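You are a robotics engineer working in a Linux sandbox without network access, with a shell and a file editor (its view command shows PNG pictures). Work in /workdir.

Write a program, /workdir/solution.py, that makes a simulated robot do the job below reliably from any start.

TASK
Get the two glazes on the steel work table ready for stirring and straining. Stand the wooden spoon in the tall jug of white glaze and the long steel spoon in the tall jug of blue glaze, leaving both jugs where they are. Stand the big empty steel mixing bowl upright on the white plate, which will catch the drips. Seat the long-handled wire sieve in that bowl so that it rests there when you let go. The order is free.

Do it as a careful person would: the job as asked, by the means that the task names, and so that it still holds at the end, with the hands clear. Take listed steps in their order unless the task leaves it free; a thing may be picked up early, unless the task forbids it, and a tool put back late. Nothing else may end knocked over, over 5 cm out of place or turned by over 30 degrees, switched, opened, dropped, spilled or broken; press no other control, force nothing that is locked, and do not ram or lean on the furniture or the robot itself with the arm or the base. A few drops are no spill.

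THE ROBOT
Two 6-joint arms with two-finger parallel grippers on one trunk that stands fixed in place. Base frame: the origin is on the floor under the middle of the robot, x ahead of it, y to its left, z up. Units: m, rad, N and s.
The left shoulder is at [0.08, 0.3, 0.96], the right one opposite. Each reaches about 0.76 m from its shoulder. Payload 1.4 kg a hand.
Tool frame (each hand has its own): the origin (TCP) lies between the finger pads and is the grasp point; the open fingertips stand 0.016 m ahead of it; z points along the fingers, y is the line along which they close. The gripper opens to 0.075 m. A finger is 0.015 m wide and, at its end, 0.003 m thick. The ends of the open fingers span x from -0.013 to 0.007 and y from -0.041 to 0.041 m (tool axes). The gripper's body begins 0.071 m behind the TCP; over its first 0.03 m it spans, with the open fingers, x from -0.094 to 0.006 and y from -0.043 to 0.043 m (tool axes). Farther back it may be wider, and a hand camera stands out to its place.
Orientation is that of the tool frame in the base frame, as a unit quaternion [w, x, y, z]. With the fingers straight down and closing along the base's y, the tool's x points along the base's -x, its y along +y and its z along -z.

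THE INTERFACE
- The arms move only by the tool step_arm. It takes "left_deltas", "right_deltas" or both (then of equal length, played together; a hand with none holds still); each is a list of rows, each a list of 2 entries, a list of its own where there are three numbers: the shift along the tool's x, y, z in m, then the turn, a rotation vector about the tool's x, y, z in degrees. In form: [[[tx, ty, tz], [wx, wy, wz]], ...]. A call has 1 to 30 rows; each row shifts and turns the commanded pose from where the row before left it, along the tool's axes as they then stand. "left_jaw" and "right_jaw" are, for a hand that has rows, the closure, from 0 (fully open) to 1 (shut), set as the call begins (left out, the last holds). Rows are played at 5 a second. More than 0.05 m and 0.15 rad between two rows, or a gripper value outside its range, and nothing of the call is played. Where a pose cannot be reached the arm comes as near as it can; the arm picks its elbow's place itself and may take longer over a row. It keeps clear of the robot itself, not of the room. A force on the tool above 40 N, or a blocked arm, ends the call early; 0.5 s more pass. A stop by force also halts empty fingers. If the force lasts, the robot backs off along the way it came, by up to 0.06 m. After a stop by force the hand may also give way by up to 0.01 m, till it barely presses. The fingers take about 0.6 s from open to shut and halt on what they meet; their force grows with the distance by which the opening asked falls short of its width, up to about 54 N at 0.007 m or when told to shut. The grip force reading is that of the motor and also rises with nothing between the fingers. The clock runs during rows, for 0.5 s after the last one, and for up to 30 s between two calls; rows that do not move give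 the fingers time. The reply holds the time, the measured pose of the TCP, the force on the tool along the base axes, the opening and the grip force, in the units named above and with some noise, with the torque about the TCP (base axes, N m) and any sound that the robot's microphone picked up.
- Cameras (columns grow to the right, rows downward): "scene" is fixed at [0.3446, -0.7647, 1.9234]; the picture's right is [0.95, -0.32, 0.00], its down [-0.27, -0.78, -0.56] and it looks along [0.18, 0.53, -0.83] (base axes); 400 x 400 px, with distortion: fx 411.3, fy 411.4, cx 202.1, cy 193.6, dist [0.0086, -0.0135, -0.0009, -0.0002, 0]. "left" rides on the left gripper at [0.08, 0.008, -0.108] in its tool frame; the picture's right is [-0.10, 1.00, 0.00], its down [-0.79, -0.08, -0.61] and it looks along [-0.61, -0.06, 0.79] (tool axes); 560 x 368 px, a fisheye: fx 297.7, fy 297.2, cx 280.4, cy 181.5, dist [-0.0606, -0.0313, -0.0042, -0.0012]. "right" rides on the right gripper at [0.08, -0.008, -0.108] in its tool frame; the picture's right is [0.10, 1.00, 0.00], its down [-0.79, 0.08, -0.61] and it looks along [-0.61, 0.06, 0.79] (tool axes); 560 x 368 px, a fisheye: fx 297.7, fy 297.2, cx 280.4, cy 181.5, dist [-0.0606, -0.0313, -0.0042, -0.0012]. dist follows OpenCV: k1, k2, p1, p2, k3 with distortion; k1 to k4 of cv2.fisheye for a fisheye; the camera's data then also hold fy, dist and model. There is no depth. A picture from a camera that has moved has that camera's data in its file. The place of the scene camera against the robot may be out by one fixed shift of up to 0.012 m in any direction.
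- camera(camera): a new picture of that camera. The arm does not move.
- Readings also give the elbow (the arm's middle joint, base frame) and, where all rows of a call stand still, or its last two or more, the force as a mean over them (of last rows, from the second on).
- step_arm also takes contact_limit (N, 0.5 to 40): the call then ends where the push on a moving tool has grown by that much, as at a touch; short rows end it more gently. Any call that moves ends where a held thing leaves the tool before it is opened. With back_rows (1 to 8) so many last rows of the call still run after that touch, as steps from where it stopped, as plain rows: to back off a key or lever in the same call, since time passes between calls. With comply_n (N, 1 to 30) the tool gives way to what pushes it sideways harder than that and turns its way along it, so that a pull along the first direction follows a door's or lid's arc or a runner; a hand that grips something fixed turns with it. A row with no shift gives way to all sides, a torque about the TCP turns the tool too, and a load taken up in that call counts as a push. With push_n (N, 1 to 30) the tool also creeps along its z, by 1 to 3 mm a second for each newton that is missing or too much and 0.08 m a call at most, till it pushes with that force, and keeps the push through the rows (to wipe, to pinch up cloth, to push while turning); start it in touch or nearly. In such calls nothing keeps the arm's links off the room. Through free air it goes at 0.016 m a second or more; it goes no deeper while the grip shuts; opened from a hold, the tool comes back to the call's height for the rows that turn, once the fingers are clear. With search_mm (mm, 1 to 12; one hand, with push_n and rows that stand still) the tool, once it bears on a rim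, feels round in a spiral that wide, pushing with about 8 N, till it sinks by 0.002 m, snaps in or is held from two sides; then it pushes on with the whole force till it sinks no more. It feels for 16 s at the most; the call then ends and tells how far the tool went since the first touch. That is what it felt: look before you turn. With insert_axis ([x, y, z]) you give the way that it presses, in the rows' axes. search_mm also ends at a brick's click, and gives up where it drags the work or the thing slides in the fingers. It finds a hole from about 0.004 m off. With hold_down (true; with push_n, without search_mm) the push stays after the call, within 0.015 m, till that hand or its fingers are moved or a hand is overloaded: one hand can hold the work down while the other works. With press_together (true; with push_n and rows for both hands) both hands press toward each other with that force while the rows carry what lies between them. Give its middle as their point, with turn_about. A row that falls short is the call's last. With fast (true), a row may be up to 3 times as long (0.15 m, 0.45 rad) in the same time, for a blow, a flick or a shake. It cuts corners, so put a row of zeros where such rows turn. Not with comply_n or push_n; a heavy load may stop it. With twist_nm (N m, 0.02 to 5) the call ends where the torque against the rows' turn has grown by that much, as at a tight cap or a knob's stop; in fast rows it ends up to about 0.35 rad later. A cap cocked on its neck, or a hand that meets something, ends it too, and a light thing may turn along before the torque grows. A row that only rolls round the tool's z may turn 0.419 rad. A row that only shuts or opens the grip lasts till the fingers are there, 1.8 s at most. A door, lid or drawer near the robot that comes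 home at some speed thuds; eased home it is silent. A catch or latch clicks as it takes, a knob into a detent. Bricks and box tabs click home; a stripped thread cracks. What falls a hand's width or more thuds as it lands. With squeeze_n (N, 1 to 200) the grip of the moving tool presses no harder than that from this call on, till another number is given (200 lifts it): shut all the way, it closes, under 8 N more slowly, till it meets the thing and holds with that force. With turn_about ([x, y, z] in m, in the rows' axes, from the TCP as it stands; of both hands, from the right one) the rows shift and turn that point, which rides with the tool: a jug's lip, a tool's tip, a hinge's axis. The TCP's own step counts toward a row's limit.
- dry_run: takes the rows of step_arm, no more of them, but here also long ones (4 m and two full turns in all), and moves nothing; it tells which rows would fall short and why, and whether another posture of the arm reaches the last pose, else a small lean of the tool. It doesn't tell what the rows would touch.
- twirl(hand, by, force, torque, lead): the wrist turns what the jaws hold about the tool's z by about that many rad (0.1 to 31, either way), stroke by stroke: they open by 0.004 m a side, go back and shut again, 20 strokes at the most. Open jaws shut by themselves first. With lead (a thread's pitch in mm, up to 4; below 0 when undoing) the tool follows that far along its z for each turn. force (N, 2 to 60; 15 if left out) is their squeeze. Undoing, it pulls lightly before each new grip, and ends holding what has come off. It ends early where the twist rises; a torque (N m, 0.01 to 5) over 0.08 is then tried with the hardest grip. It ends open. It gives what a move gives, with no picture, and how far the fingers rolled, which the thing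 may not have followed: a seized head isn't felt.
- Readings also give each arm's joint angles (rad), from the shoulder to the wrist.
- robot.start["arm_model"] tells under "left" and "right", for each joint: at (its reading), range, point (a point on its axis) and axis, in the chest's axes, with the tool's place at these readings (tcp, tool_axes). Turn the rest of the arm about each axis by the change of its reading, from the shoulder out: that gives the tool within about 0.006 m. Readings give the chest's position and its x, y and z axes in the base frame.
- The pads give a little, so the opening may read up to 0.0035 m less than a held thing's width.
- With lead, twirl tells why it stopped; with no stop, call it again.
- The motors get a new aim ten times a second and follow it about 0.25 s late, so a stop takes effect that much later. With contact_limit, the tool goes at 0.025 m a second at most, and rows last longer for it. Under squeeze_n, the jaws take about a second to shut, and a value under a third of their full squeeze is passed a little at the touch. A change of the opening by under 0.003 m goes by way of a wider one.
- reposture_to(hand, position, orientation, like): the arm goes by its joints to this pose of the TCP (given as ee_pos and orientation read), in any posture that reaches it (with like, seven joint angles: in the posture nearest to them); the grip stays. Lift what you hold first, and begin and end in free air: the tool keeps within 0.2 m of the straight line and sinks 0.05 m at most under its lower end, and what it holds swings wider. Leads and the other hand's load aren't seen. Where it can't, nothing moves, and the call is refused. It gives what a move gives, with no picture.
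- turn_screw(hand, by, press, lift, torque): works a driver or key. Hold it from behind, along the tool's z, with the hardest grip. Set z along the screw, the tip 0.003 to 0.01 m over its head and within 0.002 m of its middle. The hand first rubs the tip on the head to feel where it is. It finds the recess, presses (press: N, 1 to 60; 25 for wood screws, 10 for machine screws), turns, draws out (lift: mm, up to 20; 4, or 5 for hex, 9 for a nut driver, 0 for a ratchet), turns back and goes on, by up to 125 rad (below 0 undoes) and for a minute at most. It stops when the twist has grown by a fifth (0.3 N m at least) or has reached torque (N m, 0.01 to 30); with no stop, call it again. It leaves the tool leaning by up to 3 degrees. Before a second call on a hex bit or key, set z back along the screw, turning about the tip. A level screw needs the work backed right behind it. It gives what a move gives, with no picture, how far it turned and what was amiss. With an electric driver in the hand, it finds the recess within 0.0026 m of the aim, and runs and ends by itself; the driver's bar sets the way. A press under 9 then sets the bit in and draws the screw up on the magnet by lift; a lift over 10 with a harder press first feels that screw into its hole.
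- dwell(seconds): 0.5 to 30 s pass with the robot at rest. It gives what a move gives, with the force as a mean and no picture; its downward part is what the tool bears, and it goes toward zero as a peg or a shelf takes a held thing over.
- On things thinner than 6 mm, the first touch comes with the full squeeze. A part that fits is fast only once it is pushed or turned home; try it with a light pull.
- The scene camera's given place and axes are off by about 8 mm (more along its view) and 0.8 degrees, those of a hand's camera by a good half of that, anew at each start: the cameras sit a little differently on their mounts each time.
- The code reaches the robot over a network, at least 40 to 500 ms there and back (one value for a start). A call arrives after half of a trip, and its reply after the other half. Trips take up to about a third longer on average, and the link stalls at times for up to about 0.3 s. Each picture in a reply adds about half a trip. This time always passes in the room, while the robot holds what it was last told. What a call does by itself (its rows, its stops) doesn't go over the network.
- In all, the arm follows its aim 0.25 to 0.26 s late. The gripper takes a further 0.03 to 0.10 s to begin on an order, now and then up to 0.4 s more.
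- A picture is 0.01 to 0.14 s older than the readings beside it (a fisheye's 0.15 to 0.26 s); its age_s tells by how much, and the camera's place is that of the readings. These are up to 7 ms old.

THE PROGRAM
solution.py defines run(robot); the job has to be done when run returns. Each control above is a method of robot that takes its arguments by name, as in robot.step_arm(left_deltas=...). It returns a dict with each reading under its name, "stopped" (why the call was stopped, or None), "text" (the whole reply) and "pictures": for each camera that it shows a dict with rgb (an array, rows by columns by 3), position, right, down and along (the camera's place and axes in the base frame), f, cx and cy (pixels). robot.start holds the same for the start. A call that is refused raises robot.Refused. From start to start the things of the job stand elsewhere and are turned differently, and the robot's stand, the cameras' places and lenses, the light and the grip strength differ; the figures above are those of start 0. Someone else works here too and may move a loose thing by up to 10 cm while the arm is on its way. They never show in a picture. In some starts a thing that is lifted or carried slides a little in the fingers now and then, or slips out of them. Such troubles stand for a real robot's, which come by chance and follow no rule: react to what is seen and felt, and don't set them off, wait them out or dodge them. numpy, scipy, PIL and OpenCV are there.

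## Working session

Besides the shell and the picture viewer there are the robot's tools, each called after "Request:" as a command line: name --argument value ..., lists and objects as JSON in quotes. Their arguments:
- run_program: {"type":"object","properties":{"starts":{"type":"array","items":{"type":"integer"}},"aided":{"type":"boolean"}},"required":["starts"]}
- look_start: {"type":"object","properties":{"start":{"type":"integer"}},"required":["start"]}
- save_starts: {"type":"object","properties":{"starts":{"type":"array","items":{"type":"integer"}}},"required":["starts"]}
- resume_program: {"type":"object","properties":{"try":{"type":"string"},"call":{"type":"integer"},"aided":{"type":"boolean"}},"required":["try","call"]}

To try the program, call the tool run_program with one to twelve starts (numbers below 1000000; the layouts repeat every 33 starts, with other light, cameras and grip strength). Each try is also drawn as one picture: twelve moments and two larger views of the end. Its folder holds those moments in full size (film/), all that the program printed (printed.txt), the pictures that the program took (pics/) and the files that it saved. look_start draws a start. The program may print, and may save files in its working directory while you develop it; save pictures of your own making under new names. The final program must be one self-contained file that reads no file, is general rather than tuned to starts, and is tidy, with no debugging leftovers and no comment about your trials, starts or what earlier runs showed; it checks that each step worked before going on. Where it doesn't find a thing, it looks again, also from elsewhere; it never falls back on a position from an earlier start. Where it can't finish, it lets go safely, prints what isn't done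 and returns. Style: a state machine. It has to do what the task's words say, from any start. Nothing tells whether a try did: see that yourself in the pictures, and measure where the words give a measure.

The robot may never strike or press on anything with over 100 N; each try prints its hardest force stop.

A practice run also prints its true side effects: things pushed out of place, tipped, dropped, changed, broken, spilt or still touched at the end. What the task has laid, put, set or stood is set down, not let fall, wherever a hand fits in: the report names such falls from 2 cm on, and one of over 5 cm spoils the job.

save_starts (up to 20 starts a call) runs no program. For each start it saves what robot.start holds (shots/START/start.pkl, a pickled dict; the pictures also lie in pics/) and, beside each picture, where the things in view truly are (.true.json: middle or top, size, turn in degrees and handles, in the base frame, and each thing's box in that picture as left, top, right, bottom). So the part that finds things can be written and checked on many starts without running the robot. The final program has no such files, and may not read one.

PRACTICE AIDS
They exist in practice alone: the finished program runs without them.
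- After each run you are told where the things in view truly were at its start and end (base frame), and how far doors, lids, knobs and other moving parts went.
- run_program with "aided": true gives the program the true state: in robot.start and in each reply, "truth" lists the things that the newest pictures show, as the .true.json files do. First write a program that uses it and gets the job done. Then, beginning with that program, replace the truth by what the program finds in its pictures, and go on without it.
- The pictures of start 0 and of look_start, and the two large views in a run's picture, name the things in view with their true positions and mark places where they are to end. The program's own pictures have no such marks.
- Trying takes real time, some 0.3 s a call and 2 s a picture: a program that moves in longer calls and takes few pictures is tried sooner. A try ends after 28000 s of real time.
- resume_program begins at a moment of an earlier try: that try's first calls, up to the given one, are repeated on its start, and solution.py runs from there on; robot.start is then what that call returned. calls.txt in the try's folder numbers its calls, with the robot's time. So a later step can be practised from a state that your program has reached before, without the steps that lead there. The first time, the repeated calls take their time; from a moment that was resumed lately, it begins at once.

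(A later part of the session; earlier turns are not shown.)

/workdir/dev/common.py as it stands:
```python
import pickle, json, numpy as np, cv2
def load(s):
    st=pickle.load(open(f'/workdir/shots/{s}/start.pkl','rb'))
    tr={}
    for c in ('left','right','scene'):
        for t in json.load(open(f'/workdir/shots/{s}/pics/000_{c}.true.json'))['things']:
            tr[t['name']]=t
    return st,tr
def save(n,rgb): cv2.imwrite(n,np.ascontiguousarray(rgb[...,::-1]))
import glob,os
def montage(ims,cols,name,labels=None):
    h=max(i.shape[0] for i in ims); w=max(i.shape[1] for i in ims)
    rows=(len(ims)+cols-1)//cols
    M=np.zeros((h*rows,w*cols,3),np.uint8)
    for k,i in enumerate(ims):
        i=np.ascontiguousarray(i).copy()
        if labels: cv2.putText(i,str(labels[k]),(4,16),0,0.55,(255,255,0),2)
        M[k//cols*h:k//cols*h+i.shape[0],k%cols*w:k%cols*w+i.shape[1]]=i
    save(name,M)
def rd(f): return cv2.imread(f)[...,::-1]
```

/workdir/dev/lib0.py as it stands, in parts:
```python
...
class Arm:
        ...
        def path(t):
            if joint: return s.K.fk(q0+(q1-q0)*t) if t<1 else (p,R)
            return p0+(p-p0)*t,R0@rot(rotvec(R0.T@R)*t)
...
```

Request:
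run_program --starts '[2,3,4,5,13,27]' --aided true

```text
start 2: the program ran to its end; ended at 187 s after 107 calls; force stops 0; side effects: none; picture: runs/011_start2/film.png
truly, at the start (base frame, m): wooden spoon middle [0.46, -0.38, 0.908], turned 90.0 degrees; white glaze jug middle [0.482, -0.151, 1.002], turned -75.0 degrees; serving spoon middle [0.52, -0.4, 0.911], turned 90.0 degrees; blue glaze jug middle [0.492, -0.018, 1.0], turned 16.0 degrees; steel mixing bowl middle [0.65, -0.4, 0.962], turned 90.0 degrees; sieve middle [0.419, 0.556, 0.946], turned -172.0 degrees; teal gel colour middle [0.478, -0.597, 0.956], turned 85.0 degrees; white plate middle [0.515, 0.21, 0.913], turned 90.0 degrees; egg yellow gel colour middle [0.49, -0.649, 0.956], turned 100.0 degrees; lid middle [0.478, -0.597, 1.008], turned 85.0 degrees; white gel colour middle [0.478, -0.701, 0.956], turned 115.0 degrees; lid middle [0.49, -0.649, 1.008], turned 100.0 degrees; lid middle [0.478, -0.701, 1.008], turned 115.0 degrees; red rubber spatula middle [0.534, -0.817, 1.02], turned 101.0 degrees; utensil crock middle [0.54, -0.84, 0.98], turned 90.0 degrees
truly, at the end (base frame, m): wooden spoon middle [0.448, -0.171, 1.046], turned 18.0 degrees; white glaze jug middle [0.482, -0.151, 1.002], turned -75.0 degrees; serving spoon middle [0.505, 0.022, 1.034], turned -96.0 degrees; blue glaze jug middle [0.492, -0.018, 1.0], turned 16.0 degrees; steel mixing bowl middle [0.506, 0.187, 0.967], turned 125.0 degrees; plate top [0.515, 0.21, 0.905], turned 90.0 degrees; sieve middle [0.434, 0.162, 0.99], turned -165.0 degrees; lid middle [0.478, -0.597, 1.008], turned 85.0 degrees; lid middle [0.49, -0.649, 1.008], turned 100.0 degrees; teal gel colour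 middle [0.478, -0.597, 0.956], turned 85.0 degrees; lid middle [0.478, -0.701, 1.008], turned 115.0 degrees; egg yellow gel colour middle [0.49, -0.649, 0.956], turned 100.0 degrees; white gel colour middle [0.478, -0.701, 0.956], turned 115.0 degrees

start 3: the program ran to its end; ended at 227 s after 123 calls; force stops 1, the hardest at 40 N; side effects: none; picture: runs/011_start3/film.png
truly, at the start (base frame, m): wooden spoon middle [0.46, -0.43, 0.908], turned 90.0 degrees; white glaze jug middle [0.482, -0.201, 1.002], turned -75.0 degrees; griddle stand middle [-1.065, -0.272, 0.325], turned 90.0 degrees; serving spoon middle [0.52, -0.45, 0.911], turned 90.0 degrees; blue glaze jug middle [0.492, -0.068, 1.0], turned 16.0 degrees; steel mixing bowl middle [0.65, -0.45, 0.962], turned 90.0 degrees; sieve middle [0.424, 0.494, 0.946], turned 160.0 degrees; white plate middle [0.515, 0.16, 0.913], turned 90.0 degrees; teal gel colour middle [0.478, -0.647, 0.956], turned 85.0 degrees; large sponge crumb middle [0.492, 0.012, 0.904], turned 110.0 degrees; lid middle [0.478, -0.647, 1.008], turned 85.0 degrees; egg yellow gel colour middle [0.49, -0.699, 0.956], turned 100.0 degrees; lid middle [0.49, -0.699, 1.008], turned 100.0 degrees; white gel colour middle [0.478, -0.751, 0.956], turned 115.0 degrees
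truly, at the end (base frame, m): wooden spoon middle [0.466, -0.221, 1.037], turned -3.0 degrees; white glaze jug middle [0.482, -0.2, 1.002], turned -74.0 degrees; griddle stand middle [-1.065, -0.272, 0.325], turned 90.0 degrees; serving spoon middle [0.592, -0.426, 0.911], turned 78.0 degrees; blue glaze jug middle [0.492, -0.068, 1.0], turned 16.0 degrees; steel mixing bowl middle [0.529, 0.163, 0.967], turned 148.0 degrees; sieve middle [0.466, 0.204, 0.99], turned 149.0 degrees; lid middle [0.478, -0.647, 1.008], turned 85.0 degrees; lid middle [0.49, -0.699, 1.008], turned 100.0 degrees; teal gel colour middle [0.478, -0.647, 0.956], turned 85.0 degrees; lid middle [0.478, -0.751, 1.008], turned 115.0 degrees; egg yellow gel colour middle [0.49, -0.699, 0.956], turned 100.0 degrees; white gel colour middle [0.478, -0.751, 0.956], turned 115.0 degrees

start 4: the program ran to its end; ended at 266 s after 150 calls; force stops 0; side effects: none; picture: runs/011_start4/film.png
truly, at the start (base frame, m): wooden spoon middle [0.46, -0.43, 0.908], turned 90.0 degrees; white glaze jug middle [0.482, -0.201, 1.002], turned -75.0 degrees; serving spoon middle [0.52, -0.45, 0.911], turned 90.0 degrees; blue glaze jug middle [0.492, -0.068, 1.0], turned 16.0 degrees; steel mixing bowl middle [0.65, -0.45, 0.962], turned 90.0 degrees; plate top [0.515, 0.16, 0.905], turned 90.0 degrees; sieve middle [0.514, 0.494, 0.946], turned 85.0 degrees; white plate middle [0.515, 0.16, 0.913], turned 90.0 degrees; teal gel colour middle [0.478, -0.647, 0.956], turned 85.0 degrees; large sponge crumb middle [0.492, 0.012, 0.904], turned 110.0 degrees; lid middle [0.478, -0.647, 1.008], turned 85.0 degrees; egg yellow gel colour middle [0.49, -0.699, 0.956], turned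 100.0 degrees; lid middle [0.49, -0.699, 1.008], turned 100.0 degrees; white gel colour middle [0.478, -0.751, 0.956], turned 115.0 degrees
truly, at the end (base frame, m): wooden spoon middle [0.466, -0.228, 1.036], turned 10.0 degrees; white glaze jug middle [0.482, -0.201, 1.002], turned -75.0 degrees; serving spoon middle [0.529, -0.041, 1.03], turned -139.0 degrees; blue glaze jug middle [0.492, -0.068, 1.0], turned 16.0 degrees; steel mixing bowl middle [0.521, 0.161, 0.967], turned 131.0 degrees; plate top [0.515, 0.16, 0.905], turned 90.0 degrees; sieve middle [0.463, 0.21, 0.99], turned 142.0 degrees; lid middle [0.478, -0.647, 1.008], turned 85.0 degrees; lid middle [0.49, -0.699, 1.008], turned 100.0 degrees; teal gel colour middle [0.478, -0.647, 0.956], turned 85.0 degrees; lid middle [0.478, -0.751, 1.008], turned 115.0 degrees; egg yellow gel colour middle [0.49, -0.699, 0.956], turned 100.0 degrees; white gel colour middle [0.478, -0.751, 0.956], turned 115.0 degrees

start 5: the program ran to its end; ended at 145 s after 87 calls; force stops 0; side effects: none; picture: runs/011_start5/film.png
truly, at the start (base frame, m): wooden spoon middle [0.51, -0.43, 0.908], turned 90.0 degrees; white glaze jug middle [0.532, -0.201, 1.002], turned -75.0 degrees; serving spoon middle [0.57, -0.45, 0.911], turned 90.0 degrees; blue glaze jug middle [0.542, -0.068, 1.0], turned 16.0 degrees; steel mixing bowl middle [0.7, -0.45, 0.962], turned 90.0 degrees; plate top [0.565, 0.16, 0.905], turned 90.0 degrees; sieve middle [0.572, 0.506, 0.946], turned 178.0 degrees; white plate middle [0.565, 0.16, 0.913], turned 90.0 degrees; teal gel colour middle [0.528, -0.647, 0.956], turned 85.0 degrees; lid middle [0.528, -0.647, 1.008], turned 85.0 degrees;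 egg yellow gel colour middle [0.54, -0.699, 0.956], turned 100.0 degrees; white gel colour middle [0.528, -0.751, 0.956], turned 115.0 degrees; lid middle [0.54, -0.699, 1.008], turned 100.0 degrees; lid middle [0.528, -0.751, 1.008], turned 115.0 degrees; red rubber spatula middle [0.584, -0.867, 1.02], turned 101.0 degrees
truly, at the end (base frame, m): wooden spoon middle [0.493, -0.225, 1.05], turned -4.0 degrees; white glaze jug middle [0.532, -0.201, 1.002], turned -75.0 degrees; serving spoon middle [0.577, -0.45, 0.911], turned 96.0 degrees; blue glaze jug middle [0.542, -0.068, 1.0], turned 16.0 degrees; steel mixing bowl middle [0.56, 0.135, 0.967], turned 163.0 degrees; plate top [0.565, 0.159, 0.905], turned 90.0 degrees; sieve middle [0.486, 0.16, 0.99], turned 166.0 degrees; lid middle [0.528, -0.647, 1.008], turned 85.0 degrees; lid middle [0.54, -0.699, 1.008], turned 100.0 degrees; teal gel colour middle [0.528, -0.647, 0.956], turned 85.0 degrees; lid middle [0.528, -0.751, 1.008], turned 115.0 degrees; egg yellow gel colour middle [0.54, -0.699, 0.956], turned 100.0 degrees

start 13: the program ran to its end; ended at 241 s after 103 calls; force stops 0; side effects: none; picture: runs/011_start13/film.png
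truly, at the start (base frame, m): wooden spoon middle [0.46, -0.38, 0.908], turned 90.0 degrees; white glaze jug middle [0.482, -0.151, 1.002], turned -75.0 degrees; griddle stand middle [-1.065, -0.222, 0.325], turned 90.0 degrees; serving spoon middle [0.52, -0.4, 0.911], turned 90.0 degrees; blue glaze jug middle [0.492, -0.018, 1.0], turned 16.0 degrees; steel mixing bowl middle [0.65, -0.4, 0.962], turned 90.0 degrees; plate top [0.515, 0.21, 0.905], turned 90.0 degrees; sieve middle [0.483, 0.527, 0.946], turned -91.0 degrees; teal gel colour middle [0.478, -0.597, 0.956], turned 85.0 degrees; white plate middle [0.515, 0.21, 0.913], turned 90.0 degrees; egg yellow gel colour middle [0.49, -0.649, 0.956], turned 100.0 degrees; lid middle [0.478, -0.597, 1.008], turned 85.0 degrees; white gel colour middle [0.478, -0.701, 0.956], turned 115.0 degrees; lid middle [0.49, -0.649, 1.008], turned 100.0 degrees; lid middle [0.478, -0.701, 1.008], turned 115.0 degrees; red rubber spatula middle [0.534, -0.817, 1.02], turned 101.0 degrees
truly, at the end (base frame, m): wooden spoon middle [0.465, -0.174, 1.037], turned 33.0 degrees; white glaze jug middle [0.482, -0.151, 1.002], turned -74.0 degrees; griddle stand middle [-1.065, -0.222, 0.325], turned 90.0 degrees; serving spoon middle [0.536, 0.005, 1.031], turned -154.0 degrees; blue glaze jug middle [0.492, -0.017, 1.0], turned 17.0 degrees; steel mixing bowl middle [0.506, 0.218, 0.967], turned 116.0 degrees; sieve middle [0.44, 0.257, 0.99], turned 143.0 degrees; lid middle [0.478, -0.597, 1.008], turned 85.0 degrees; lid middle [0.49, -0.649, 1.008], turned 100.0 degrees; teal gel colour middle [0.478, -0.597, 0.956], turned 85.0 degrees; lid middle [0.478, -0.701, 1.008], turned 115.0 degrees; egg yellow gel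 colour middle [0.49, -0.649, 0.956], turned 100.0 degrees; white gel colour middle [0.478, -0.701, 0.956], turned 115.0 degrees

start 27: the program ran to its end; ended at 268 s after 141 calls; force stops 0; side effects: none; picture: runs/011_start27/film.png
truly, at the start (base frame, m): wooden spoon middle [0.41, -0.48, 0.908], turned 90.0 degrees; white glaze jug middle [0.432, -0.251, 1.002], turned -75.0 degrees; griddle stand middle [-1.115, -0.322, 0.325], turned 90.0 degrees; serving spoon middle [0.667, -0.401, 0.911], turned -3.0 degrees; blue glaze jug middle [0.442, -0.118, 1.0], turned 16.0 degrees; steel mixing bowl middle [0.66, -0.531, 0.962], turned -3.0 degrees; plate top [0.465, 0.11, 0.905], turned 90.0 degrees; sieve middle [0.48, 0.44, 0.946], turned -180.0 degrees; teal gel colour middle [0.428, -0.697, 0.956], turned 85.0 degrees; white plate middle [0.465, 0.11, 0.913], turned 90.0 degrees; lid middle [0.428, -0.697, 1.008], turned 85.0 degrees; egg yellow gel colour middle [0.44, -0.749, 0.956], turned 100.0 degrees; white gel colour middle [0.428, -0.801, 0.956], turned 115.0 degrees; lid middle [0.44, -0.749, 1.008], turned 100.0 degrees; lid middle [0.428, -0.801, 1.008], turned 115.0 degrees; red rubber spatula middle [0.484, -0.917, 1.02], turned 101.0 degrees
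truly, at the end (base frame, m): wooden spoon middle [0.4, -0.273, 1.045], turned -5.0 degrees; white glaze jug middle [0.432, -0.251, 1.002], turned -75.0 degrees; griddle stand middle [-1.115, -0.322, 0.325], turned 90.0 degrees; serving spoon middle [0.432, -0.132, 1.031], turned 25.0 degrees; blue glaze jug middle [0.442, -0.118, 1.0], turned 16.0 degrees; steel mixing bowl middle [0.471, 0.116, 0.967], turned 52.0 degrees; plate top [0.465, 0.11, 0.905], turned 90.0 degrees; sieve middle [0.401, 0.146, 0.99], turned 165.0 degrees; lid middle [0.428, -0.697, 1.008], turned 85.0 degrees; teal gel colour middle [0.428, -0.697, 0.956], turned 85.0 degrees; lid middle [0.44, -0.749, 1.008], turned 100.0 degrees; lid middle [0.428, -0.801, 1.008], turned 115.0 degrees; egg yellow gel colour middle [0.44, -0.749, 0.956], turned 100.0 degrees; white gel colour middle [0.428, -0.801, 0.956], turned 115.0 degrees
```

```bash
cd /workdir/runs; cat > ../dev/lg.sh <<'E'
#!/bin/bash
# compact log view
sed -E "s/ F \[[^]]*\] M \[[^]]*\]//; s/ +/ /g; s/ pos \[[^]]*\]//; s/ grip [0-9.-]+//" "$@" | cut -c1-210
E
chmod +x ../dev/lg.sh; ../dev/lg.sh 011_start2/log.txt; for s in 3 4 5 13 27; do echo == $s; ../dev/lg.sh 011_start$s/log.txt | grep -E '^[a-z]|MOVED|STOP|wanted|sound|inhand' | cut -c1-160; done
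```

```text
mixing bowl 0
 hover t 11.0 lag [-3. -2. 5.] [-0.2 -0.9 0.3 0.1 -0.2 0.3] open 0.05 
 grasp 0.78 [0.093 0.078 0.108] [ 0.413 -0.689 -0.595] [ -7. 20. 74. 39. 30. -40.]
 settled t 14.6 lag [ 1. -1. -2.] [-0.1 0. 0.6 -1. 0. 0.3] open 0.05 
 near t 16.4 lag [-1. 0. 3.] [ 0. -0.5 0.3 -0.2 0. -0. ] open 0.05 
 at t 18.2 lag [-0. -1. 6.] [-0.1 -0.6 -0.2 0.1 0.1 -0.4] open 0.05 
 off [ 0.7 -1.1 3.2]
 shut t 20.1 lag [ 5. -3. 7.] [-0.1 -0.4 -0.1 -1.2 -0.4 -1.2] open 0.0085 
 ([0.649, -0.404, 0.964], 87.0, 2)
 lift t 22.8 lag [-12. 3. -39.] [0.1 2.2 1.2 4.4 0.1 1.7] open 0.0078 
 inhand lift [18. 16. 4.] tilt 10 exp 2 [0.609, -0.39, 0.989]
 over t 29.3 lag [ 5. -8. 14.] [-0.2 -1.2 -0.8 1.1 -2.5 -1.4] open 0.0078 
 inhand over [32. 21. -4.] tilt 6 exp 11 [0.507, 0.171, 1.058]
 settled t 34.8 lag [ -9. -7. -38.] [-0. 1.4 2. 3.2 0.9 1.9] open 0.0077 
 low t 36.0 lag [-13. -11. -30.] [-0. 0.5 1.5 4.8 0.8 2.2] open 0.0077 
 down t 38.6 lag [-7. -4. 3.] [ 0. -1.3 1.1 0.9 0.5 1.3] open 0.0077 
 rest t 41.4 lag [ 7. 9. 39.] [ 0.1 -2.2 -0.8 -3.6 -0.1 -1.3] open 0.0077 
 off [ 7.6 9.3 28.8]
 inhand down [35. 25. -5.] tilt 12 exp 6 [0.511, 0.199, 0.975]
 open t 43.4 lag [1. 0. 3.] [-0. -0.1 -0.4 0.2 0.1 -0.5] open 0.0503 
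 away t 45.6 lag [ 2. 0. -8.] [-0.1 0.9 -0.2 0.2 -0.1 0.1] open 0.0503 
 MOVED mixing bowl [ 0.65 -0.4 0.9 ] [0.506 0.187 0.905] yaw 90.0 125.0 0
 ([0.506, 0.187, 0.967], 125.0, 0)
steel spoon 0
 hover t 56.2 lag [1. 2. 3.] [ 0.1 -0.8 0.8 -0.7 0.6 -0.4] open 0.0363 
 grasp 2.77 [-0.086 0. 0.02 ] [-0.259 -0.084 -0.962] [-23. 49. 35. 86. -12. 67.]
 settled t 59.8 lag [ 2. 1. -7.] [ 0.2 0.9 -0.1 -0.2 -0.1 -0.3] open 0.0363 
 near t 61.3 lag [0. 1. 4.] [ 0.1 -0.8 0.5 -0.4 0.1 -0.2] open 0.0363 
 touch t 64.1 lag [ 2. -1. 13.] [-0. -1. -1.1 0.6 0.2 -0. ] open 0.0364 
 off [ 0.6 -1. -3.3]
 shut t 65.8 lag [-1. 0. 12.] [-0. -0.9 -1.1 1.3 0. -0. ] open 0.016 
 ([0.52, -0.4, 0.911], 90.0, 1)
 lift t 68.3 lag [ -1. 0. -14.] [ 0.1 1.3 0.7 -0.2 -0.4 -0. ] open 0.0158 
 inhand lift [-1. 3. 2.] tilt 8 exp 6 [0.524, -0.403, 0.955]
 over t 75.2 lag [10. 4. -7.] [-0.3 1.1 -0.6 1.8 -0.3 0.5] open 0.0158 
 inhand over [-7. 8. 2.] tilt 131 exp 125 [0.385, -0.086, 1.287]
 settled t 78.2 lag [ 6. 3. -8.] [-0.3 0.4 0.2 1.2 0.3 0.4] open 0.0158 
 low t 81.4 lag [-0. 1. -7.] [ 0.2 0. 0.6 0.7 -0.1 0. ] open 0.0158 
 down t 83.8 lag [0. 0. 0.] [0. 0. 0. 0. 0. 0.] open 0.0 STOP stopped in row 9 (right hand): the held thing left the tool; the commanded pose is now the measured one 
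 open t 85.6 lag [ 0. -0. -0.] [-0. 0. 0. -0. 0. 0.] open 0.036 
 away t 87.8 lag [ 2. 0. -3.] [ 0. 0.6 0.1 -0.5 -0.2 0.1] open 0.036 
 MOVED steel spoon [ 0.52 -0.4 0.9 ] [0.505 0.022 0.9 ] yaw 90.0 -96.0 105
 ([0.505, 0.022, 1.034], -96.0, 105)
steel spoon 1
no grasp
wooden spoon 0
 hover t 96.7 lag [0. 2. 3.] [ 0.3 -0.9 0.8 -0.6 -0.1 -0.2] open 0.036 
 grasp 0.03 [-0.091 0. 0.018] [-0.087 -0. -0.996] [-27. 41. 49. 88. -4. 63.]
 settled t 100.3 lag [1. 1. 3.] [ 0. -0.1 -0.3 0.2 0.2 0. ] open 0.036 
 near t 101.9 lag [-0. 2. 4.] [ 0.1 -1. 0.7 -0.4 0.3 0.1] open 0.036 
 touch t 104.3 lag [ 1. 0. 14.] [-0.1 -1.9 0. 0.2 0.3 0.1] open 0.036 
 off [-0.7 -0.7 -2.3]
 shut t 106.2 lag [-4. 1. 13.] [-0.1 -1.8 0. 1.3 -0. 0.1] open 0.0113 
 ([0.459, -0.38, 0.908], 88.0, 1)
 lift t 108.8 lag [0. 0. 0.] [0. 0. 0. 0. 0. 0.] open 0.0 STOP stopped in row 9 (right hand): the held thing left the tool; the commanded pose is now the measured one 
 inhand lift [ 8. -5. 51.] tilt 13 exp 8 [0.464, -0.384, 0.908]
 open t 110.7 lag [ 0. 0. -0.] [ 0. -0. 0. -0. -0. 0.] open 0.036 
 away t 112.9 lag [ 1. -1. -5.] [-0. 0.8 -0.2 0.2 0. -0. ] open 0.036 
 MOVED wooden spoon [ 0.46 -0.38 0.9 ] [ 0.464 -0.384 0.9 ] yaw 90.0 89.0 13
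 ([0.464, -0.384, 0.908], 89.0, 13)
wooden spoon 1
 hover t 116.3 lag [ 0. -1. 6.] [-0.3 -0.1 -1.1 0.7 0.6 -0.5] open 0.036 
 grasp 0.11 [-0.091 0. 0.018] [-0.174 -0. -0.985] [-25. 39. 51. 86. -9. 66.]
 settled t 119.9 lag [-2. -1. 2.] [-0.4 -0.3 0.2 0.1 0.6 -0.6] open 0.036 
 near t 121.4 lag [ 1. -1. 5.] [-0.1 -0.1 -0.9 0.5 0.1 0. ] open 0.036 
 touch t 124.0 lag [ 1. -1. 14.] [-0.1 -1.8 -0.3 0.4 0.1 -0. ] open 0.036 
 off [-1.7 0.8 -2.6]
 shut t 125.8 lag [-5. 1. 14.] [-0.1 -1.8 -0.1 1.7 -0.2 -0.1] open 0.0112 
 ([0.46, -0.383, 0.908], 87.0, 7)
 lift t 128.2 lag [-1. 0. -8.] [ 0.1 1. 0.1 0.2 -0.3 -0. ] open 0.0111 
 inhand lift [-2. 5. 0.] tilt 16 exp 7 [0.469, -0.387, 0.961]
 over t 135.4 lag [ 2. -0. -2.] [ 0. 0.1 0.2 0.2 -0.5 0.1] open 0.0111 
 inhand over [-16. 7. 0.] tilt 142 exp 138 [0.317, -0.219, 1.301]
 settled t 137.4 lag [ 1. -2. -2.] [-0.5 -0.5 0.2 0.9 -0.3 0.7] open 0.0111 
 low t 140.8 lag [ 1. -1. -0.] [-0.3 -0.1 -0.1 0.6 0.1 0.1] open 0.0111 
 down t 143.2 lag [-1. 0. 1.] [-0.1 -0.4 -0.2 0.9 0.4 0.1] open 0.0112 
 rest t 144.6 lag [-1. 1. 2.] [ 0.3 -0.4 -0. 0.2 -0.3 0.1] open 0.0112 
 off [ 3.1 2.3 -8.3]
 inhand down [-8. 6. -4.] tilt 101 exp 99 [0.468, -0.166, 1.053]
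 open t 146.4 lag [-1. 1. 2.] [ 0.2 -0.3 -0.1 0.3 -0.2 -0.1] open 0.0363 
 away t 149.6 lag [ 1. 1. -4.] [ 0.1 0. 0.4 0.2 -0.2 0.3] open 0.0363 
 ([0.448, -0.171, 1.046], 18.0, 109)
sieve 0
 hover t 155.7 lag [-2. 0. 2.] [-0. -0.1 -0.5 0.8 0.7 -0.5] open 0.0601 
 grasp 0.01 [0.165 0. 0.062] [-0.719 -0. -0.695] [ 54. -6. 108. 42. -31. 36.]
 settled t 156.9 lag [-1. 0. 1.] [ 0. -0.1 -0.4 0.7 0.5 -0.4] open 0.0601 
 near t 158.5 lag [-2. -0. 3.] [ 0.2 -0.7 0.1 0.2 -0.1 0.1] open 0.0601 
 at t 160.1 lag [-3. -1. -1.] [ 0.4 -0.4 0.5 0.1 -0.1 0.4] open 0.0601 
 off [-1.4 -0.2 -4.1]
 shut t 162.0 lag [-3. -1. -1.] [ 0.5 -0.4 0.5 0.2 -0.4 0.4] open 0.0256 
 ([0.419, 0.558, 0.946], -172.0, 1)
 lift t 164.5 lag [ -8. -2. -13.] [0.4 0.4 0.7 2. 0.8 0.5] open 0.0256 
 inhand lift [-3. 3. -1.] tilt 10 exp 10 [0.409, 0.551, 1.025]
 over t 170.3 lag [ -3. 0. -11.] [ 0.5 0.7 0.7 1.6 -1.3 0.1] open 0.0255 
 inhand over [-3. -4. -2.] tilt 23 exp 21 [0.369, 0.198, 1.156]
 settled t 173.5 lag [ -8. 2. -13.] [ 0.1 -0. 1.4 2. -1. -0.4] open 0.0255 
 low t 175.7 lag [-7. 2. -6.] [ 0.1 0.1 0.5 1.5 -0.9 -0.2] open 0.0255 
 down t 178.2 lag [-7. 1. -2.] [ 0.1 -0.4 0.7 0.9 -1. -0.1] open 0.0255 
 rest t 180.0 lag [1. 0. 9.] [ 0.2 -1.3 -0.4 -0.4 -0. 0.3] open 0.0255 
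 off [ 3.5 -1.2 -1.3]
 inhand down [-2. -4. 0.] tilt 23 exp 23 [0.433, 0.161, 0.989]
 open t 181.9 lag [ 1. -0. 5.] [ 0.1 -0.8 -0.1 -0.4 0. 0.2] open 0.0595 
 away t 184.0 lag [-0. 0. -4.] [ 0.2 0.2 0.5 0. -0.4 -0. ] open 0.0595 
 MOVED sieve [0.479 0.564 0.9 ] [0.493 0.178 0.9 ] yaw -172.0 -165.0 24
 ([0.434, 0.162, 0.99], -165.0, 24)
== 3
mixing bowl 0
 inhand lift [-15. -5. -0.] tilt 6 exp 2 [0.632, -0.439, 1.021]
 inhand over [-6. -9. -2.] tilt 7 exp 3 [0.5, 0.139, 1.042]
 inhand down [ -9. -10. -3.] tilt 6 exp 1 [0.521, 0.167, 0.972]
 MOVED mixing bowl [ 0.65 -0.45 0.9 ] [0.529 0.163 0.905] yaw 90.0 148.0 0
steel spoon 0
 inhand lift [46. 48. 53.] tilt 14 exp 6 [0.584, -0.425, 0.911]
 MOVED steel spoon [ 0.52 -0.45 0.9 ] [ 0.584 -0.425 0.9 ] yaw 90.0 75.0 14
steel spoon 1
 inhand lift [ 10. -17. 49.] tilt 10 exp 6 [0.588, -0.425, 0.911]
 MOVED steel spoon [ 0.584 -0.425 0.9 ] [ 0.588 -0.425 0.9 ] yaw 75.0 76.0 10
steel spoon 2
 inhand lift [ 10. -19. 49.] tilt 0 exp 6 [0.59, -0.425, 0.911]
steel spoon 3
 touch t 133.1 lag [0. 0. 0.] [0. 0. 0. 0. 0. 0.] open 0.036 STOP stopped in row 6 (right hand): the force on the tool passed its limit at 40 N (the readings ar
 inhand lift [ 19. -30. 64.] tilt 0 exp 8 [0.592, -0.426, 0.911]
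wooden spoon 0
 inhand lift [ 1. -6. 5.] tilt 15 exp 7 [0.458, -0.432, 0.955]
 inhand over [ 5. -5. 4.] tilt 140 exp 139 [0.333, -0.266, 1.29]
 inhand down [ 7. -4. 8.] tilt 100 exp 100 [0.487, -0.221, 1.051]
sieve 0
 inhand lift [1. 0. 1.] tilt 12 exp 11 [0.417, 0.491, 1.015]
 inhand over [-0. 1. -0.] tilt 12 exp 11 [0.388, 0.217, 1.164]
 inhand down [-2. -0. 0.] tilt 23 exp 23 [0.465, 0.205, 0.99]
 MOVED sieve [0.481 0.473 0.9 ] [0.518 0.173 0.9 ] yaw 160.0 149.0 24
== 4
mixing bowl 0
 lift t 22.6 lag [0. 0. 0.] [0. 0. 0. 0. 0. 0.] open 0.0 STOP stopped in row 10 (right hand): the held thing left the tool; the commanded pose is now the measur
 inhand lift [66. 29. 58.] tilt 0 exp 9 [0.645, -0.447, 0.962]
 MOVED mixing bowl [ 0.65 -0.45 0.9 ] [ 0.645 -0.447 0.9 ] yaw 90.0 94.0 0
mixing bowl 1
 inhand lift [-3. -3. -3.] tilt 3 exp 2 [0.619, -0.443, 1.019]
 inhand over [-0. -4. -0.] tilt 3 exp 3 [0.495, 0.136, 1.032]
 inhand down [-1. -5. -1.] tilt 3 exp 0 [0.518, 0.162, 0.97]
 MOVED mixing bowl [ 0.645 -0.447 0.9 ] [0.521 0.161 0.905] yaw 94.0 131.0 0
steel spoon 0
 lift t 82.6 lag [0. 0. 0.] [0. 0. 0. 0. 0. 0.] open 0.0 STOP stopped in row 4 (right hand): the held thing left the tool; the commanded pose is now the measure
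 inhand lift [ 4. 5. 11.] tilt 17 exp 2 [0.527, -0.45, 0.911]
 MOVED steel spoon [ 0.52 -0.45 0.9 ] [ 0.527 -0.45 0.9 ] yaw 90.0 99.0 17
steel spoon 1
 inhand lift [-5. -3. -9.] tilt 78 exp 5 [0.523, -0.454, 0.963]
 MOVED steel spoon [ 0.527 -0.45 0.9 ] [ 0.474 -0.468 0.9 ] yaw 99.0 117.0 14
steel spoon 2
 inhand lift [ 1. -1. -1.] tilt 19 exp 6 [0.475, -0.469, 0.958]
 inhand over [ 2. 1. -0.] tilt 118 exp 120 [0.394, -0.117, 1.275]
 inhand down [ 2. 1. -0.] tilt 91 exp 90 [0.498, -0.072, 1.038]
wooden spoon 0
 inhand lift [ 2. -4. 2.] tilt 11 exp 7 [0.46, -0.431, 0.957]
 inhand over [-3. -2. 1.] tilt 139 exp 139 [0.32, -0.245, 1.292]
 inhand down [ 2. -1. 3.] tilt 100 exp 100 [0.482, -0.224, 1.052]
sieve 0
 wanted [0.509 0.433] 145.0
 MOVED sieve [0.509 0.433 0.9 ] [0.543 0.455 0.9 ] yaw 85.0 156.0 0
sieve 1
 inhand lift [ 1. -2. 1.] tilt 9 exp 9 [0.478, 0.474, 1.012]
 inhand over [ 4. 1. -1.] tilt 17 exp 15 [0.386, 0.22, 1.156]
 inhand down [ 0. 1. -1.] tilt 24 exp 22 [0.462, 0.21, 0.99]
 MOVED sieve [0.543 0.455 0.9 ] [0.511 0.172 0.9 ] yaw 156.0 142.0 24
== 5
mixing bowl 0
 inhand lift [-21. -11. -7.] tilt 8 exp 2 [0.683, -0.442, 1.016]
 inhand over [-21. -12. -5.] tilt 10 exp 3 [0.55, 0.147, 1.051]
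 inhand down [-24. -12. -6.] tilt 9 exp 2 [0.568, 0.166, 0.974]
 MOVED mixing bowl [ 0.7 -0.45 0.9 ] [0.579 0.162 0.905] yaw 90.0 140.0 0
steel spoon 0
 inhand lift [ 20. -13. 44.] tilt 3 exp 6 [0.577, -0.45, 0.911]
 MOVED steel spoon [ 0.57 -0.45 0.9 ] [ 0.577 -0.45 0.9 ] yaw 90.0 96.0 3
steel spoon 1
no grasp
wooden spoon 0
 inhand lift [-1. -7. 1.] tilt 12 exp 6 [0.505, -0.433, 0.957]
 inhand over [-7. -5. -2.] tilt 129 exp 129 [0.382, -0.25, 1.296]
 inhand down [-5. -2. -2.] tilt 94 exp 94 [0.52, -0.223, 1.053]
sieve 0
 inhand lift [23. -2. 14.] tilt 8 exp 7 [0.558, 0.502, 0.991]
 MOVED mixing bowl [0.579 0.162 0.905] [0.56 0.135 0.905] yaw 140.0 163.0 0
 inhand over [49. 2. 16.] tilt 30 exp 10 [0.431, 0.232, 1.114]
 inhand down [ 3. 7. -1.] tilt 25 exp 22 [0.486, 0.161, 0.99]
 MOVED sieve [0.633 0.504 0.9 ] [0.545 0.145 0.9 ] yaw 178.0 166.0 25
== 13
mixing bowl 0
 inhand lift [20. 23. 15.] tilt 10 exp 3 [0.612, -0.393, 0.99]
 inhand over [32. 27. 14.] tilt 12 exp 2 [0.479, 0.179, 0.989]
 inhand down [28. 23. 10.] tilt 5 exp 6 [0.511, 0.217, 0.971]
 MOVED mixing bowl [ 0.65 -0.4 0.9 ] [0.506 0.218 0.905] yaw 90.0 116.0 0
steel spoon 0
 inhand lift [ 0. 5. -1.] tilt 4 exp 6 [0.526, -0.403, 0.958]
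 inhand over [ 5. 6. -2.] tilt 127 exp 125 [0.388, -0.084, 1.274]
 inhand down [ 6. 4. -2.] tilt 98 exp 96 [0.484, -0.02, 1.038]
wooden spoon 0
 inhand lift [2. 9. 1.] tilt 13 exp 8 [0.472, -0.383, 0.96]
 inhand over [1. 8. 1.] tilt 136 exp 136 [0.327, -0.192, 1.289]
 inhand down [5. 7. 1.] tilt 102 exp 100 [0.479, -0.167, 1.051]
sieve 0
 wanted [0.484 0.588] -121.0
 MOVED sieve [0.484 0.588 0.9 ] [0.497 0.582 0.9 ] yaw -91.0 -121.0 3
sieve 1
 inhand lift [ 7. -1. 4.] tilt 10 exp 10 [0.459, 0.523, 1.016]
 inhand over [ 5. -13. 8.] tilt 13 exp 18 [0.361, 0.252, 1.145]
 inhand down [-7. -7. -2.] tilt 25 exp 23 [0.441, 0.257, 0.991]
 MOVED sieve [0.497 0.582 0.9 ] [0.489 0.22 0.9 ] yaw -121.0 143.0 24
== 27
mixing bowl 0
 inhand lift [-5. -3. 1.] tilt 1 exp 1 [0.638, -0.522, 1.009]
 inhand over [-2. -0. 3.] tilt 3 exp 4 [0.442, 0.093, 1.022]
 inhand down [-4. -3. 1.] tilt 3 exp 0 [0.468, 0.118, 0.97]
 MOVED mixing bowl [ 0.66 -0.531 0.9 ] [0.471 0.116 0.905] yaw -3.0 52.0 0
steel spoon 0
 wanted [ 0.587 -0.441] 42.00000000000001
 MOVED steel spoon [ 0.667 -0.401 0.9 ] [ 0.588 -0.44 0.9 ] yaw -3.0 44.0 0
steel spoon 1
 inhand lift [ -4. -11. 55.] tilt 0 exp 6 [0.591, -0.438, 0.911]
steel spoon 2
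 inhand lift [ 0. -2. 4.] tilt 80 exp 6 [0.59, -0.439, 0.958]
 MOVED steel spoon [ 0.591 -0.438 0.9 ] [ 0.545 -0.412 0.9 ] yaw 45.0 54.0 14
steel spoon 3
 inhand lift [ 1. -4. -4.] tilt 21 exp 7 [0.542, -0.413, 0.967]
 inhand over [-5. 1. -3.] tilt 138 exp 137 [0.317, -0.176, 1.275]
 inhand down [ 1. -1. -1.] tilt 102 exp 100 [0.453, -0.117, 1.037]
wooden spoon 0
 inhand lift [ 1. -4. 2.] tilt 11 exp 8 [0.407, -0.483, 0.952]
 inhand over [-5. 1. 3.] tilt 149 exp 146 [0.241, -0.283, 1.28]
 inhand down [-1. -3. -1.] tilt 100 exp 100 [0.427, -0.273, 1.052]
sieve 0
 inhand lift [ 4. -1. 2.] tilt 11 exp 11 [0.467, 0.435, 1.026]
 inhand over [ 2. 11. -4.] tilt 10 exp 10 [0.319, 0.197, 1.166]
 inhand down [-2. 9. -3.] tilt 23 exp 23 [0.399, 0.148, 0.989]
 MOVED sieve [0.541 0.44 0.9 ] [0.46 0.13 0.9 ] yaw -180.0 165.0 24
```

```bash
cd /workdir/runs; awk '/^steel spoon 0/,/^wooden spoon 0/' 011_start3/log.txt | sed -E 's/ +/ /g; s/ M \[[^]]*\]//' | grep -v -E 'hover|settled|away| open t' | cut -c1-190;  awk '/^steel spoon 0/,/^wooden spoon 0/' 011_start5/log.txt | sed -E 's/ +/ /g; s/ M \[[^]]*\]//' | grep -v -E 'hover|settled|away| open t' | cut -c1-190; awk '/^steel spoon 1/,/^steel spoon 3/' 011_start27/log.txt | sed -E 's/ +/ /g; s/ M \[[^]]*\]//' | grep -v -E 'hover|settled|away| open t' | cut -c1-190; ls 011_start3/pics | grep right.png | tr '\n' ' '; ls 011_start5/pics | grep right.png | tr '\n' ' '; ls 011_start27/pics | grep right.png | tr '\n' ' '
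```

```text
steel spoon 0
 grasp 3.33 [-0.096 0. 0.022] [-0.259 -0.168 -0.951] [-30. 51. 31. 82. -8. 60.]
 near t 65.1 pos [0.5215, -0.5469, 0.9519] lag [-1. 1. 6.] [ 0.1 -1.6 1.7 -0.9 -0. 0.1] F [-6.0, 3.6, -2.0] open 0.0362 grip 0.0 
 touch t 68.0 pos [0.5196, -0.5461, 0.9234] lag [ 0. 0. 19.] [-0. -2.6 0.7 -0.1 0.1 0.2] F [-7.1, 3.8, 2.2] open 0.0362 grip 0.1 
 off [-0.4 -0.1 1.4]
 shut t 70.1 pos [0.5068, -0.545, 0.9205] lag [-13. 1. 16.] [-0.4 -2.5 0.8 2.6 -0.5 -0.5] F [2.3, -1.7, 7.6] open 0.0 grip 42.3 
 ([0.584, -0.425, 0.911], 75.0, 14)
 lift t 73.0 pos [0.5195, -0.548, 0.9772] lag [-2. -1. -7.] [-0.2 0.1 1.3 -0.5 -0. -0.1] F [7.2, -4.1, 2.1] open 0.0 grip 42.7 
 inhand lift [46. 48. 53.] tilt 14 exp 6 [0.584, -0.425, 0.911]
 MOVED steel spoon [ 0.52 -0.45 0.9 ] [ 0.584 -0.425 0.9 ] yaw 90.0 75.0 14
 ([0.584, -0.425, 0.911], 75.0, 14)
steel spoon 1
 grasp 2.71 [-0.106 0. 0.023] [-0.174 -0.255 -0.951] [-27. 55. 24. 84. -7. 78.]
 near t 87.4 pos [0.5589, -0.5281, 0.9564] lag [-2. -1. 5.] [-0.1 -1.7 2.2 -1.2 -0.1 0.1] F [4.0, -2.1, 2.9] open 0.036 grip 0.1 
 touch t 90.5 pos [0.5575, -0.5275, 0.926] lag [ 1. -1. 20.] [-0.1 -3. 1.7 -1.1 0. 0. ] F [1.5, -1.3, 4.9] open 0.036 grip 0.0 
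 off [ 0.9 -0.1 2.9]
 shut t 92.5 pos [0.5582, -0.5274, 0.9244] lag [ 1. -1. 18.] [-0.1 -2.6 1.3 -1. 0.1 -0.1] F [4.1, -1.8, 6.8] open 0.0 grip 44.4 
 ([0.588, -0.425, 0.911], 76.0, 10)
 lift t 95.5 pos [0.5575, -0.5272, 0.9789] lag [-1. -0. -8.] [-0.1 -0. 1.6 -0.7 0.2 0. ] F [12.1, -6.3, 3.2] open 0.0 grip 43.8 
 inhand lift [ 10. -17. 49.] tilt 10 exp 6 [0.588, -0.425, 0.911]
 MOVED steel spoon [ 0.584 -0.425 0.9 ] [ 0.588 -0.425 0.9 ] yaw 75.0 76.0 10
 ([0.588, -0.425, 0.911], 76.0, 10)
steel spoon 2
 grasp 3.34 [-0.106 0. 0.023] [-0.174 -0.255 -0.951] [-27. 58. 18. 87. -6. 77.]
 near t 110.3 pos [0.5621, -0.5278, 0.9426] lag [-2. 0. 3.] [-0. -1.8 2.7 -1.3 -0.2 0. ] F [-8.0, 3.8, -2.7] open 0.036 grip 0.0 
 touch t 112.8 pos [0.5627, -0.5279, 0.9261] lag [-1. -1. 19.] [-0.1 -3.5 3. -1.6 0. -0.3] F [-0.7, -1.0, 6.5] open 0.036 grip 0.1 
 off [ 0.3 -0. 3. ]
 shut t 114.9 pos [0.5615, -0.5272, 0.9253] lag [-2. 0. 18.] [-0. -3.2 2.4 -0.8 -0.1 -0.2] F [-8.3, 2.7, 2.0] open 0.0 grip 44.2 
 ([0.587, -0.425, 0.911], 76.0, 7)
 lift t 117.9 pos [0.5636, -0.5273, 0.9792] lag [-1. 1. -9.] [-0. -0.5 2.6 -1.3 0.1 -0.1] F [-2.5, 0.5, -0.7] open 0.0 grip 44.8 
 inhand lift [ 10. -19. 49.] tilt 0 exp 6 [0.59, -0.425, 0.911]
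 ([0.59, -0.425, 0.911], 77.0, 0)
steel spoon 3
 grasp 4.14 [-0.106 0. 0.023] [-0.259 -0.25 -0.933] [-25. 58. 19. 86. -12. 78.]
 near t 131.2 pos [0.5667, -0.528, 0.9426] lag [-3. 0. 2.] [-0.2 -2.5 4.3 -2.2 0.3 -0.4] F [-8.2, 3.1, -1.8] open 0.036 grip 0.1 
 touch t 133.1 pos [0.5677, -0.5287, 0.9282] lag [0. 0. 0.] [0. 0. 0. 0. 0. 0.] F [5.2, -2.0, 1.4] open 0.036 grip 0.0 STOP stopped in row 6 (right hand): the force on the tool passed its li
 off [ 1.5 -0.4 4.8]
 shut t 135.1 pos [0.567, -0.5284, 0.9275] lag [-1. 0. -1.] [-0. -0. 0.2 0.1 0.1 0. ] F [4.8, -1.8, 1.8] open 0.0 grip 44.3 
 ([0.592, -0.426, 0.911], 78.0, 0)
 lift t 137.9 pos [0.5668, -0.5283, 1.0006] lag [ 0. -0. -8.] [-0. 0.9 -0.1 0.2 0.1 -0. ] F [7.0, -3.2, 3.0] open 0.0 grip 44.6 
 inhand lift [ 19. -30. 64.] tilt 0 exp 8 [0.592, -0.426, 0.911]
 ([0.592, -0.426, 0.911], 78.0, 0)
wooden spoon 0
steel spoon 0
 grasp 5.32 [-0.086 0. 0.024] [-0.342 -0.243 -0.908] [-25. 56. 22. 80. -12. 65.]
 near t 57.4 pos [0.5702, -0.5367, 0.9508] lag [-0. 2. 2.] [ 0.2 -0.8 1. -0.5 -0. -0.1] F [-6.6, 3.1, -1.6] open 0.0365 grip 0.1 
 touch t 60.0 pos [0.5713, -0.5369, 0.9228] lag [ 2. 1. 14.] [ 0.2 -0.9 -1. 0.6 -0.3 0.1] F [1.3, -1.2, 4.9] open 0.0365 grip 0.3 
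 off [ 1.3 -0.9 -0.7]
 shut t 61.7 pos [0.5722, -0.5377, 0.9213] lag [ 3. -0. 12.] [ 0.2 -0.8 -0.8 0.1 -0.2 0.2] F [-2.9, 0.5, 2.0] open 0.0 grip 40.3 
 ([0.577, -0.45, 0.911], 96.0, 3)
 lift t 64.2 pos [0.5711, -0.5368, 0.9777] lag [ 1. 1. -12.] [ 0.2 1. 0.3 -0.1 -0. 0.2] F [-6.4, 4.3, -4.4] open 0.0 grip 41.1 
 inhand lift [ 20. -13. 44.] tilt 3 exp 6 [0.577, -0.45, 0.911]
 MOVED steel spoon [ 0.57 -0.45 0.9 ] [ 0.577 -0.45 0.9 ] yaw 90.0 96.0 3
 ([0.577, -0.45, 0.911], 96.0, 3)
steel spoon 1
no grasp
wooden spoon 0
steel spoon 1
 grasp 0.23 [-0.106 0. 0.02 ] [ 0.087 -0.087 -0.992] [-31. 45. 42. 86. 4. 105.]
 near t 78.2 pos [0.5149, -0.5146, 0.9524] lag [ 1. -0. 6.] [ 0.1 -0.5 -0.3 -0.1 -0.1 -0.1] F [1.5, -1.0, 1.8] open 0.0363 grip 0.1 
 touch t 81.0 pos [0.5103, -0.513, 0.9159] lag [ 1. -1. 13.] [ 0.1 -1.4 -0.4 0.3 -0.1 -0. ] F [-4.2, 3.0, 1.8] open 0.0365 grip 0.5 
 off [-1.4 0.6 -4.4]
 shut t 82.8 pos [0.5119, -0.5122, 0.9168] lag [ 3. 0. 14.] [-0. -0.5 -2.1 1.4 0.6 -0.5] F [-0.5, 0.0, 3.8] open 0.0 grip 39.0 
 ([0.591, -0.438, 0.911], 45.0, 0)
 lift t 85.2 pos [0.5125, -0.5139, 0.9745] lag [ 1. -0. -8.] [ 0. 1.6 -1. 0.6 0. -0.3] F [1.3, -0.7, -0.7] open 0.0 grip 38.1 
 inhand lift [ -4. -11. 55.] tilt 0 exp 6 [0.591, -0.438, 0.911]
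 ([0.591, -0.438, 0.911], 45.0, 0)
steel spoon 2
 grasp 0.22 [-0.106 0. 0.02 ] [ 0.087 -0.087 -0.992] [-31. 47. 40. 87. 4. 104.]
 near t 96.0 pos [0.5159, -0.5136, 0.9439] lag [-1. -1. 4.] [-0.1 -0.8 0.4 -0.2 -0.1 -0.1] F [-5.4, 3.4, -3.1] open 0.0361 grip 0.0 
 touch t 98.6 pos [0.5153, -0.5126, 0.9159] lag [-1. -2. 12.] [-0.2 -1.5 0. 0.2 -0.1 -0.3] F [-8.0, 3.2, 2.1] open 0.0361 grip 0.6 
 off [-0.7 0.4 -4.4]
 shut t 100.5 pos [0.5245, -0.5168, 0.9289] lag [ 9. -6. 25.] [-0.3 -1.9 -1.5 -0.7 0.6 -0.1] F [1.6, -2.0, 6.2] open 0.0013 grip 57.2 
 ([0.6, -0.441, 0.92], 51.0, 83)
 lift t 103.0 pos [0.5149, -0.5146, 0.9706] lag [ -3. -2. -13.] [-0.2 1.3 0.2 0.4 -0.6 -0.2] F [-0.1, 0.4, -3.0] open 0.0013 grip 57.4 
 inhand lift [ 0. -2. 4.] tilt 80 exp 6 [0.59, -0.439, 0.958]
 MOVED steel spoon [ 0.591 -0.438 0.9 ] [ 0.545 -0.412 0.9 ] yaw 45.0 54.0 14
 ([0.545, -0.412, 0.911], 54.0, 14)
steel spoon 3
000_right.png 006_right.png 015_right.png 022_right.png 036_right.png 045_right.png 052_right.png 061_right.png 068_right.png 076_right.png 083_right.png 089_right.png 097_right.png 103_right.png 110_right.png 000_right.png 006_right.png 014_right.png 020_right.png 035_right.png 043_right.png 051_right.png 060_right.png 066_right.png 000_right.png 006_right.png 014_right.png 020_right.png 033_right.png 039_right.png 047_right.png 055_right.png 063_right.png 072_right.png 079_right.png 087_right.png 095_right.png 107_right.png 112_right.png 120_right.png 
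```

```bash
cd /workdir/dev; cat > mm.py <<'E'
from common import *
import sys
# usage: mm.py cols scale crop(x0,y0,x1,y1|-) run:pic ...
cols=int(sys.argv[1]); sc=float(sys.argv[2]); crop=sys.argv[3]; ims=[]; lab=[]
for a in sys.argv[4:]:
    r,ps=a.split(':')
    for p in ps.split(','):
        f=sorted(glob.glob(f'/workdir/runs/{r}/pics/{p}*.png'))[0]; im=rd(f)
        if crop!='-':
            x0,y0,x1,y1=map(int,crop.split(',')); im=im[y0:y1,x0:x1]
        ims.append(cv2.resize(im,None,fx=sc,fy=sc,interpolation=cv2.INTER_CUBIC if sc>1 else cv2.INTER_AREA)); lab.append(r.split('start')[1]+':'+os.path.basename(f)[:3])
montage(ims,cols,'m.png',lab)
E
python mm.py 3 1.3 100,0,460,280 011_start3:036,045,052,061,068,076 011_start5:035,043 011_start27:055,063,072,079
```

```text
(no output)
```

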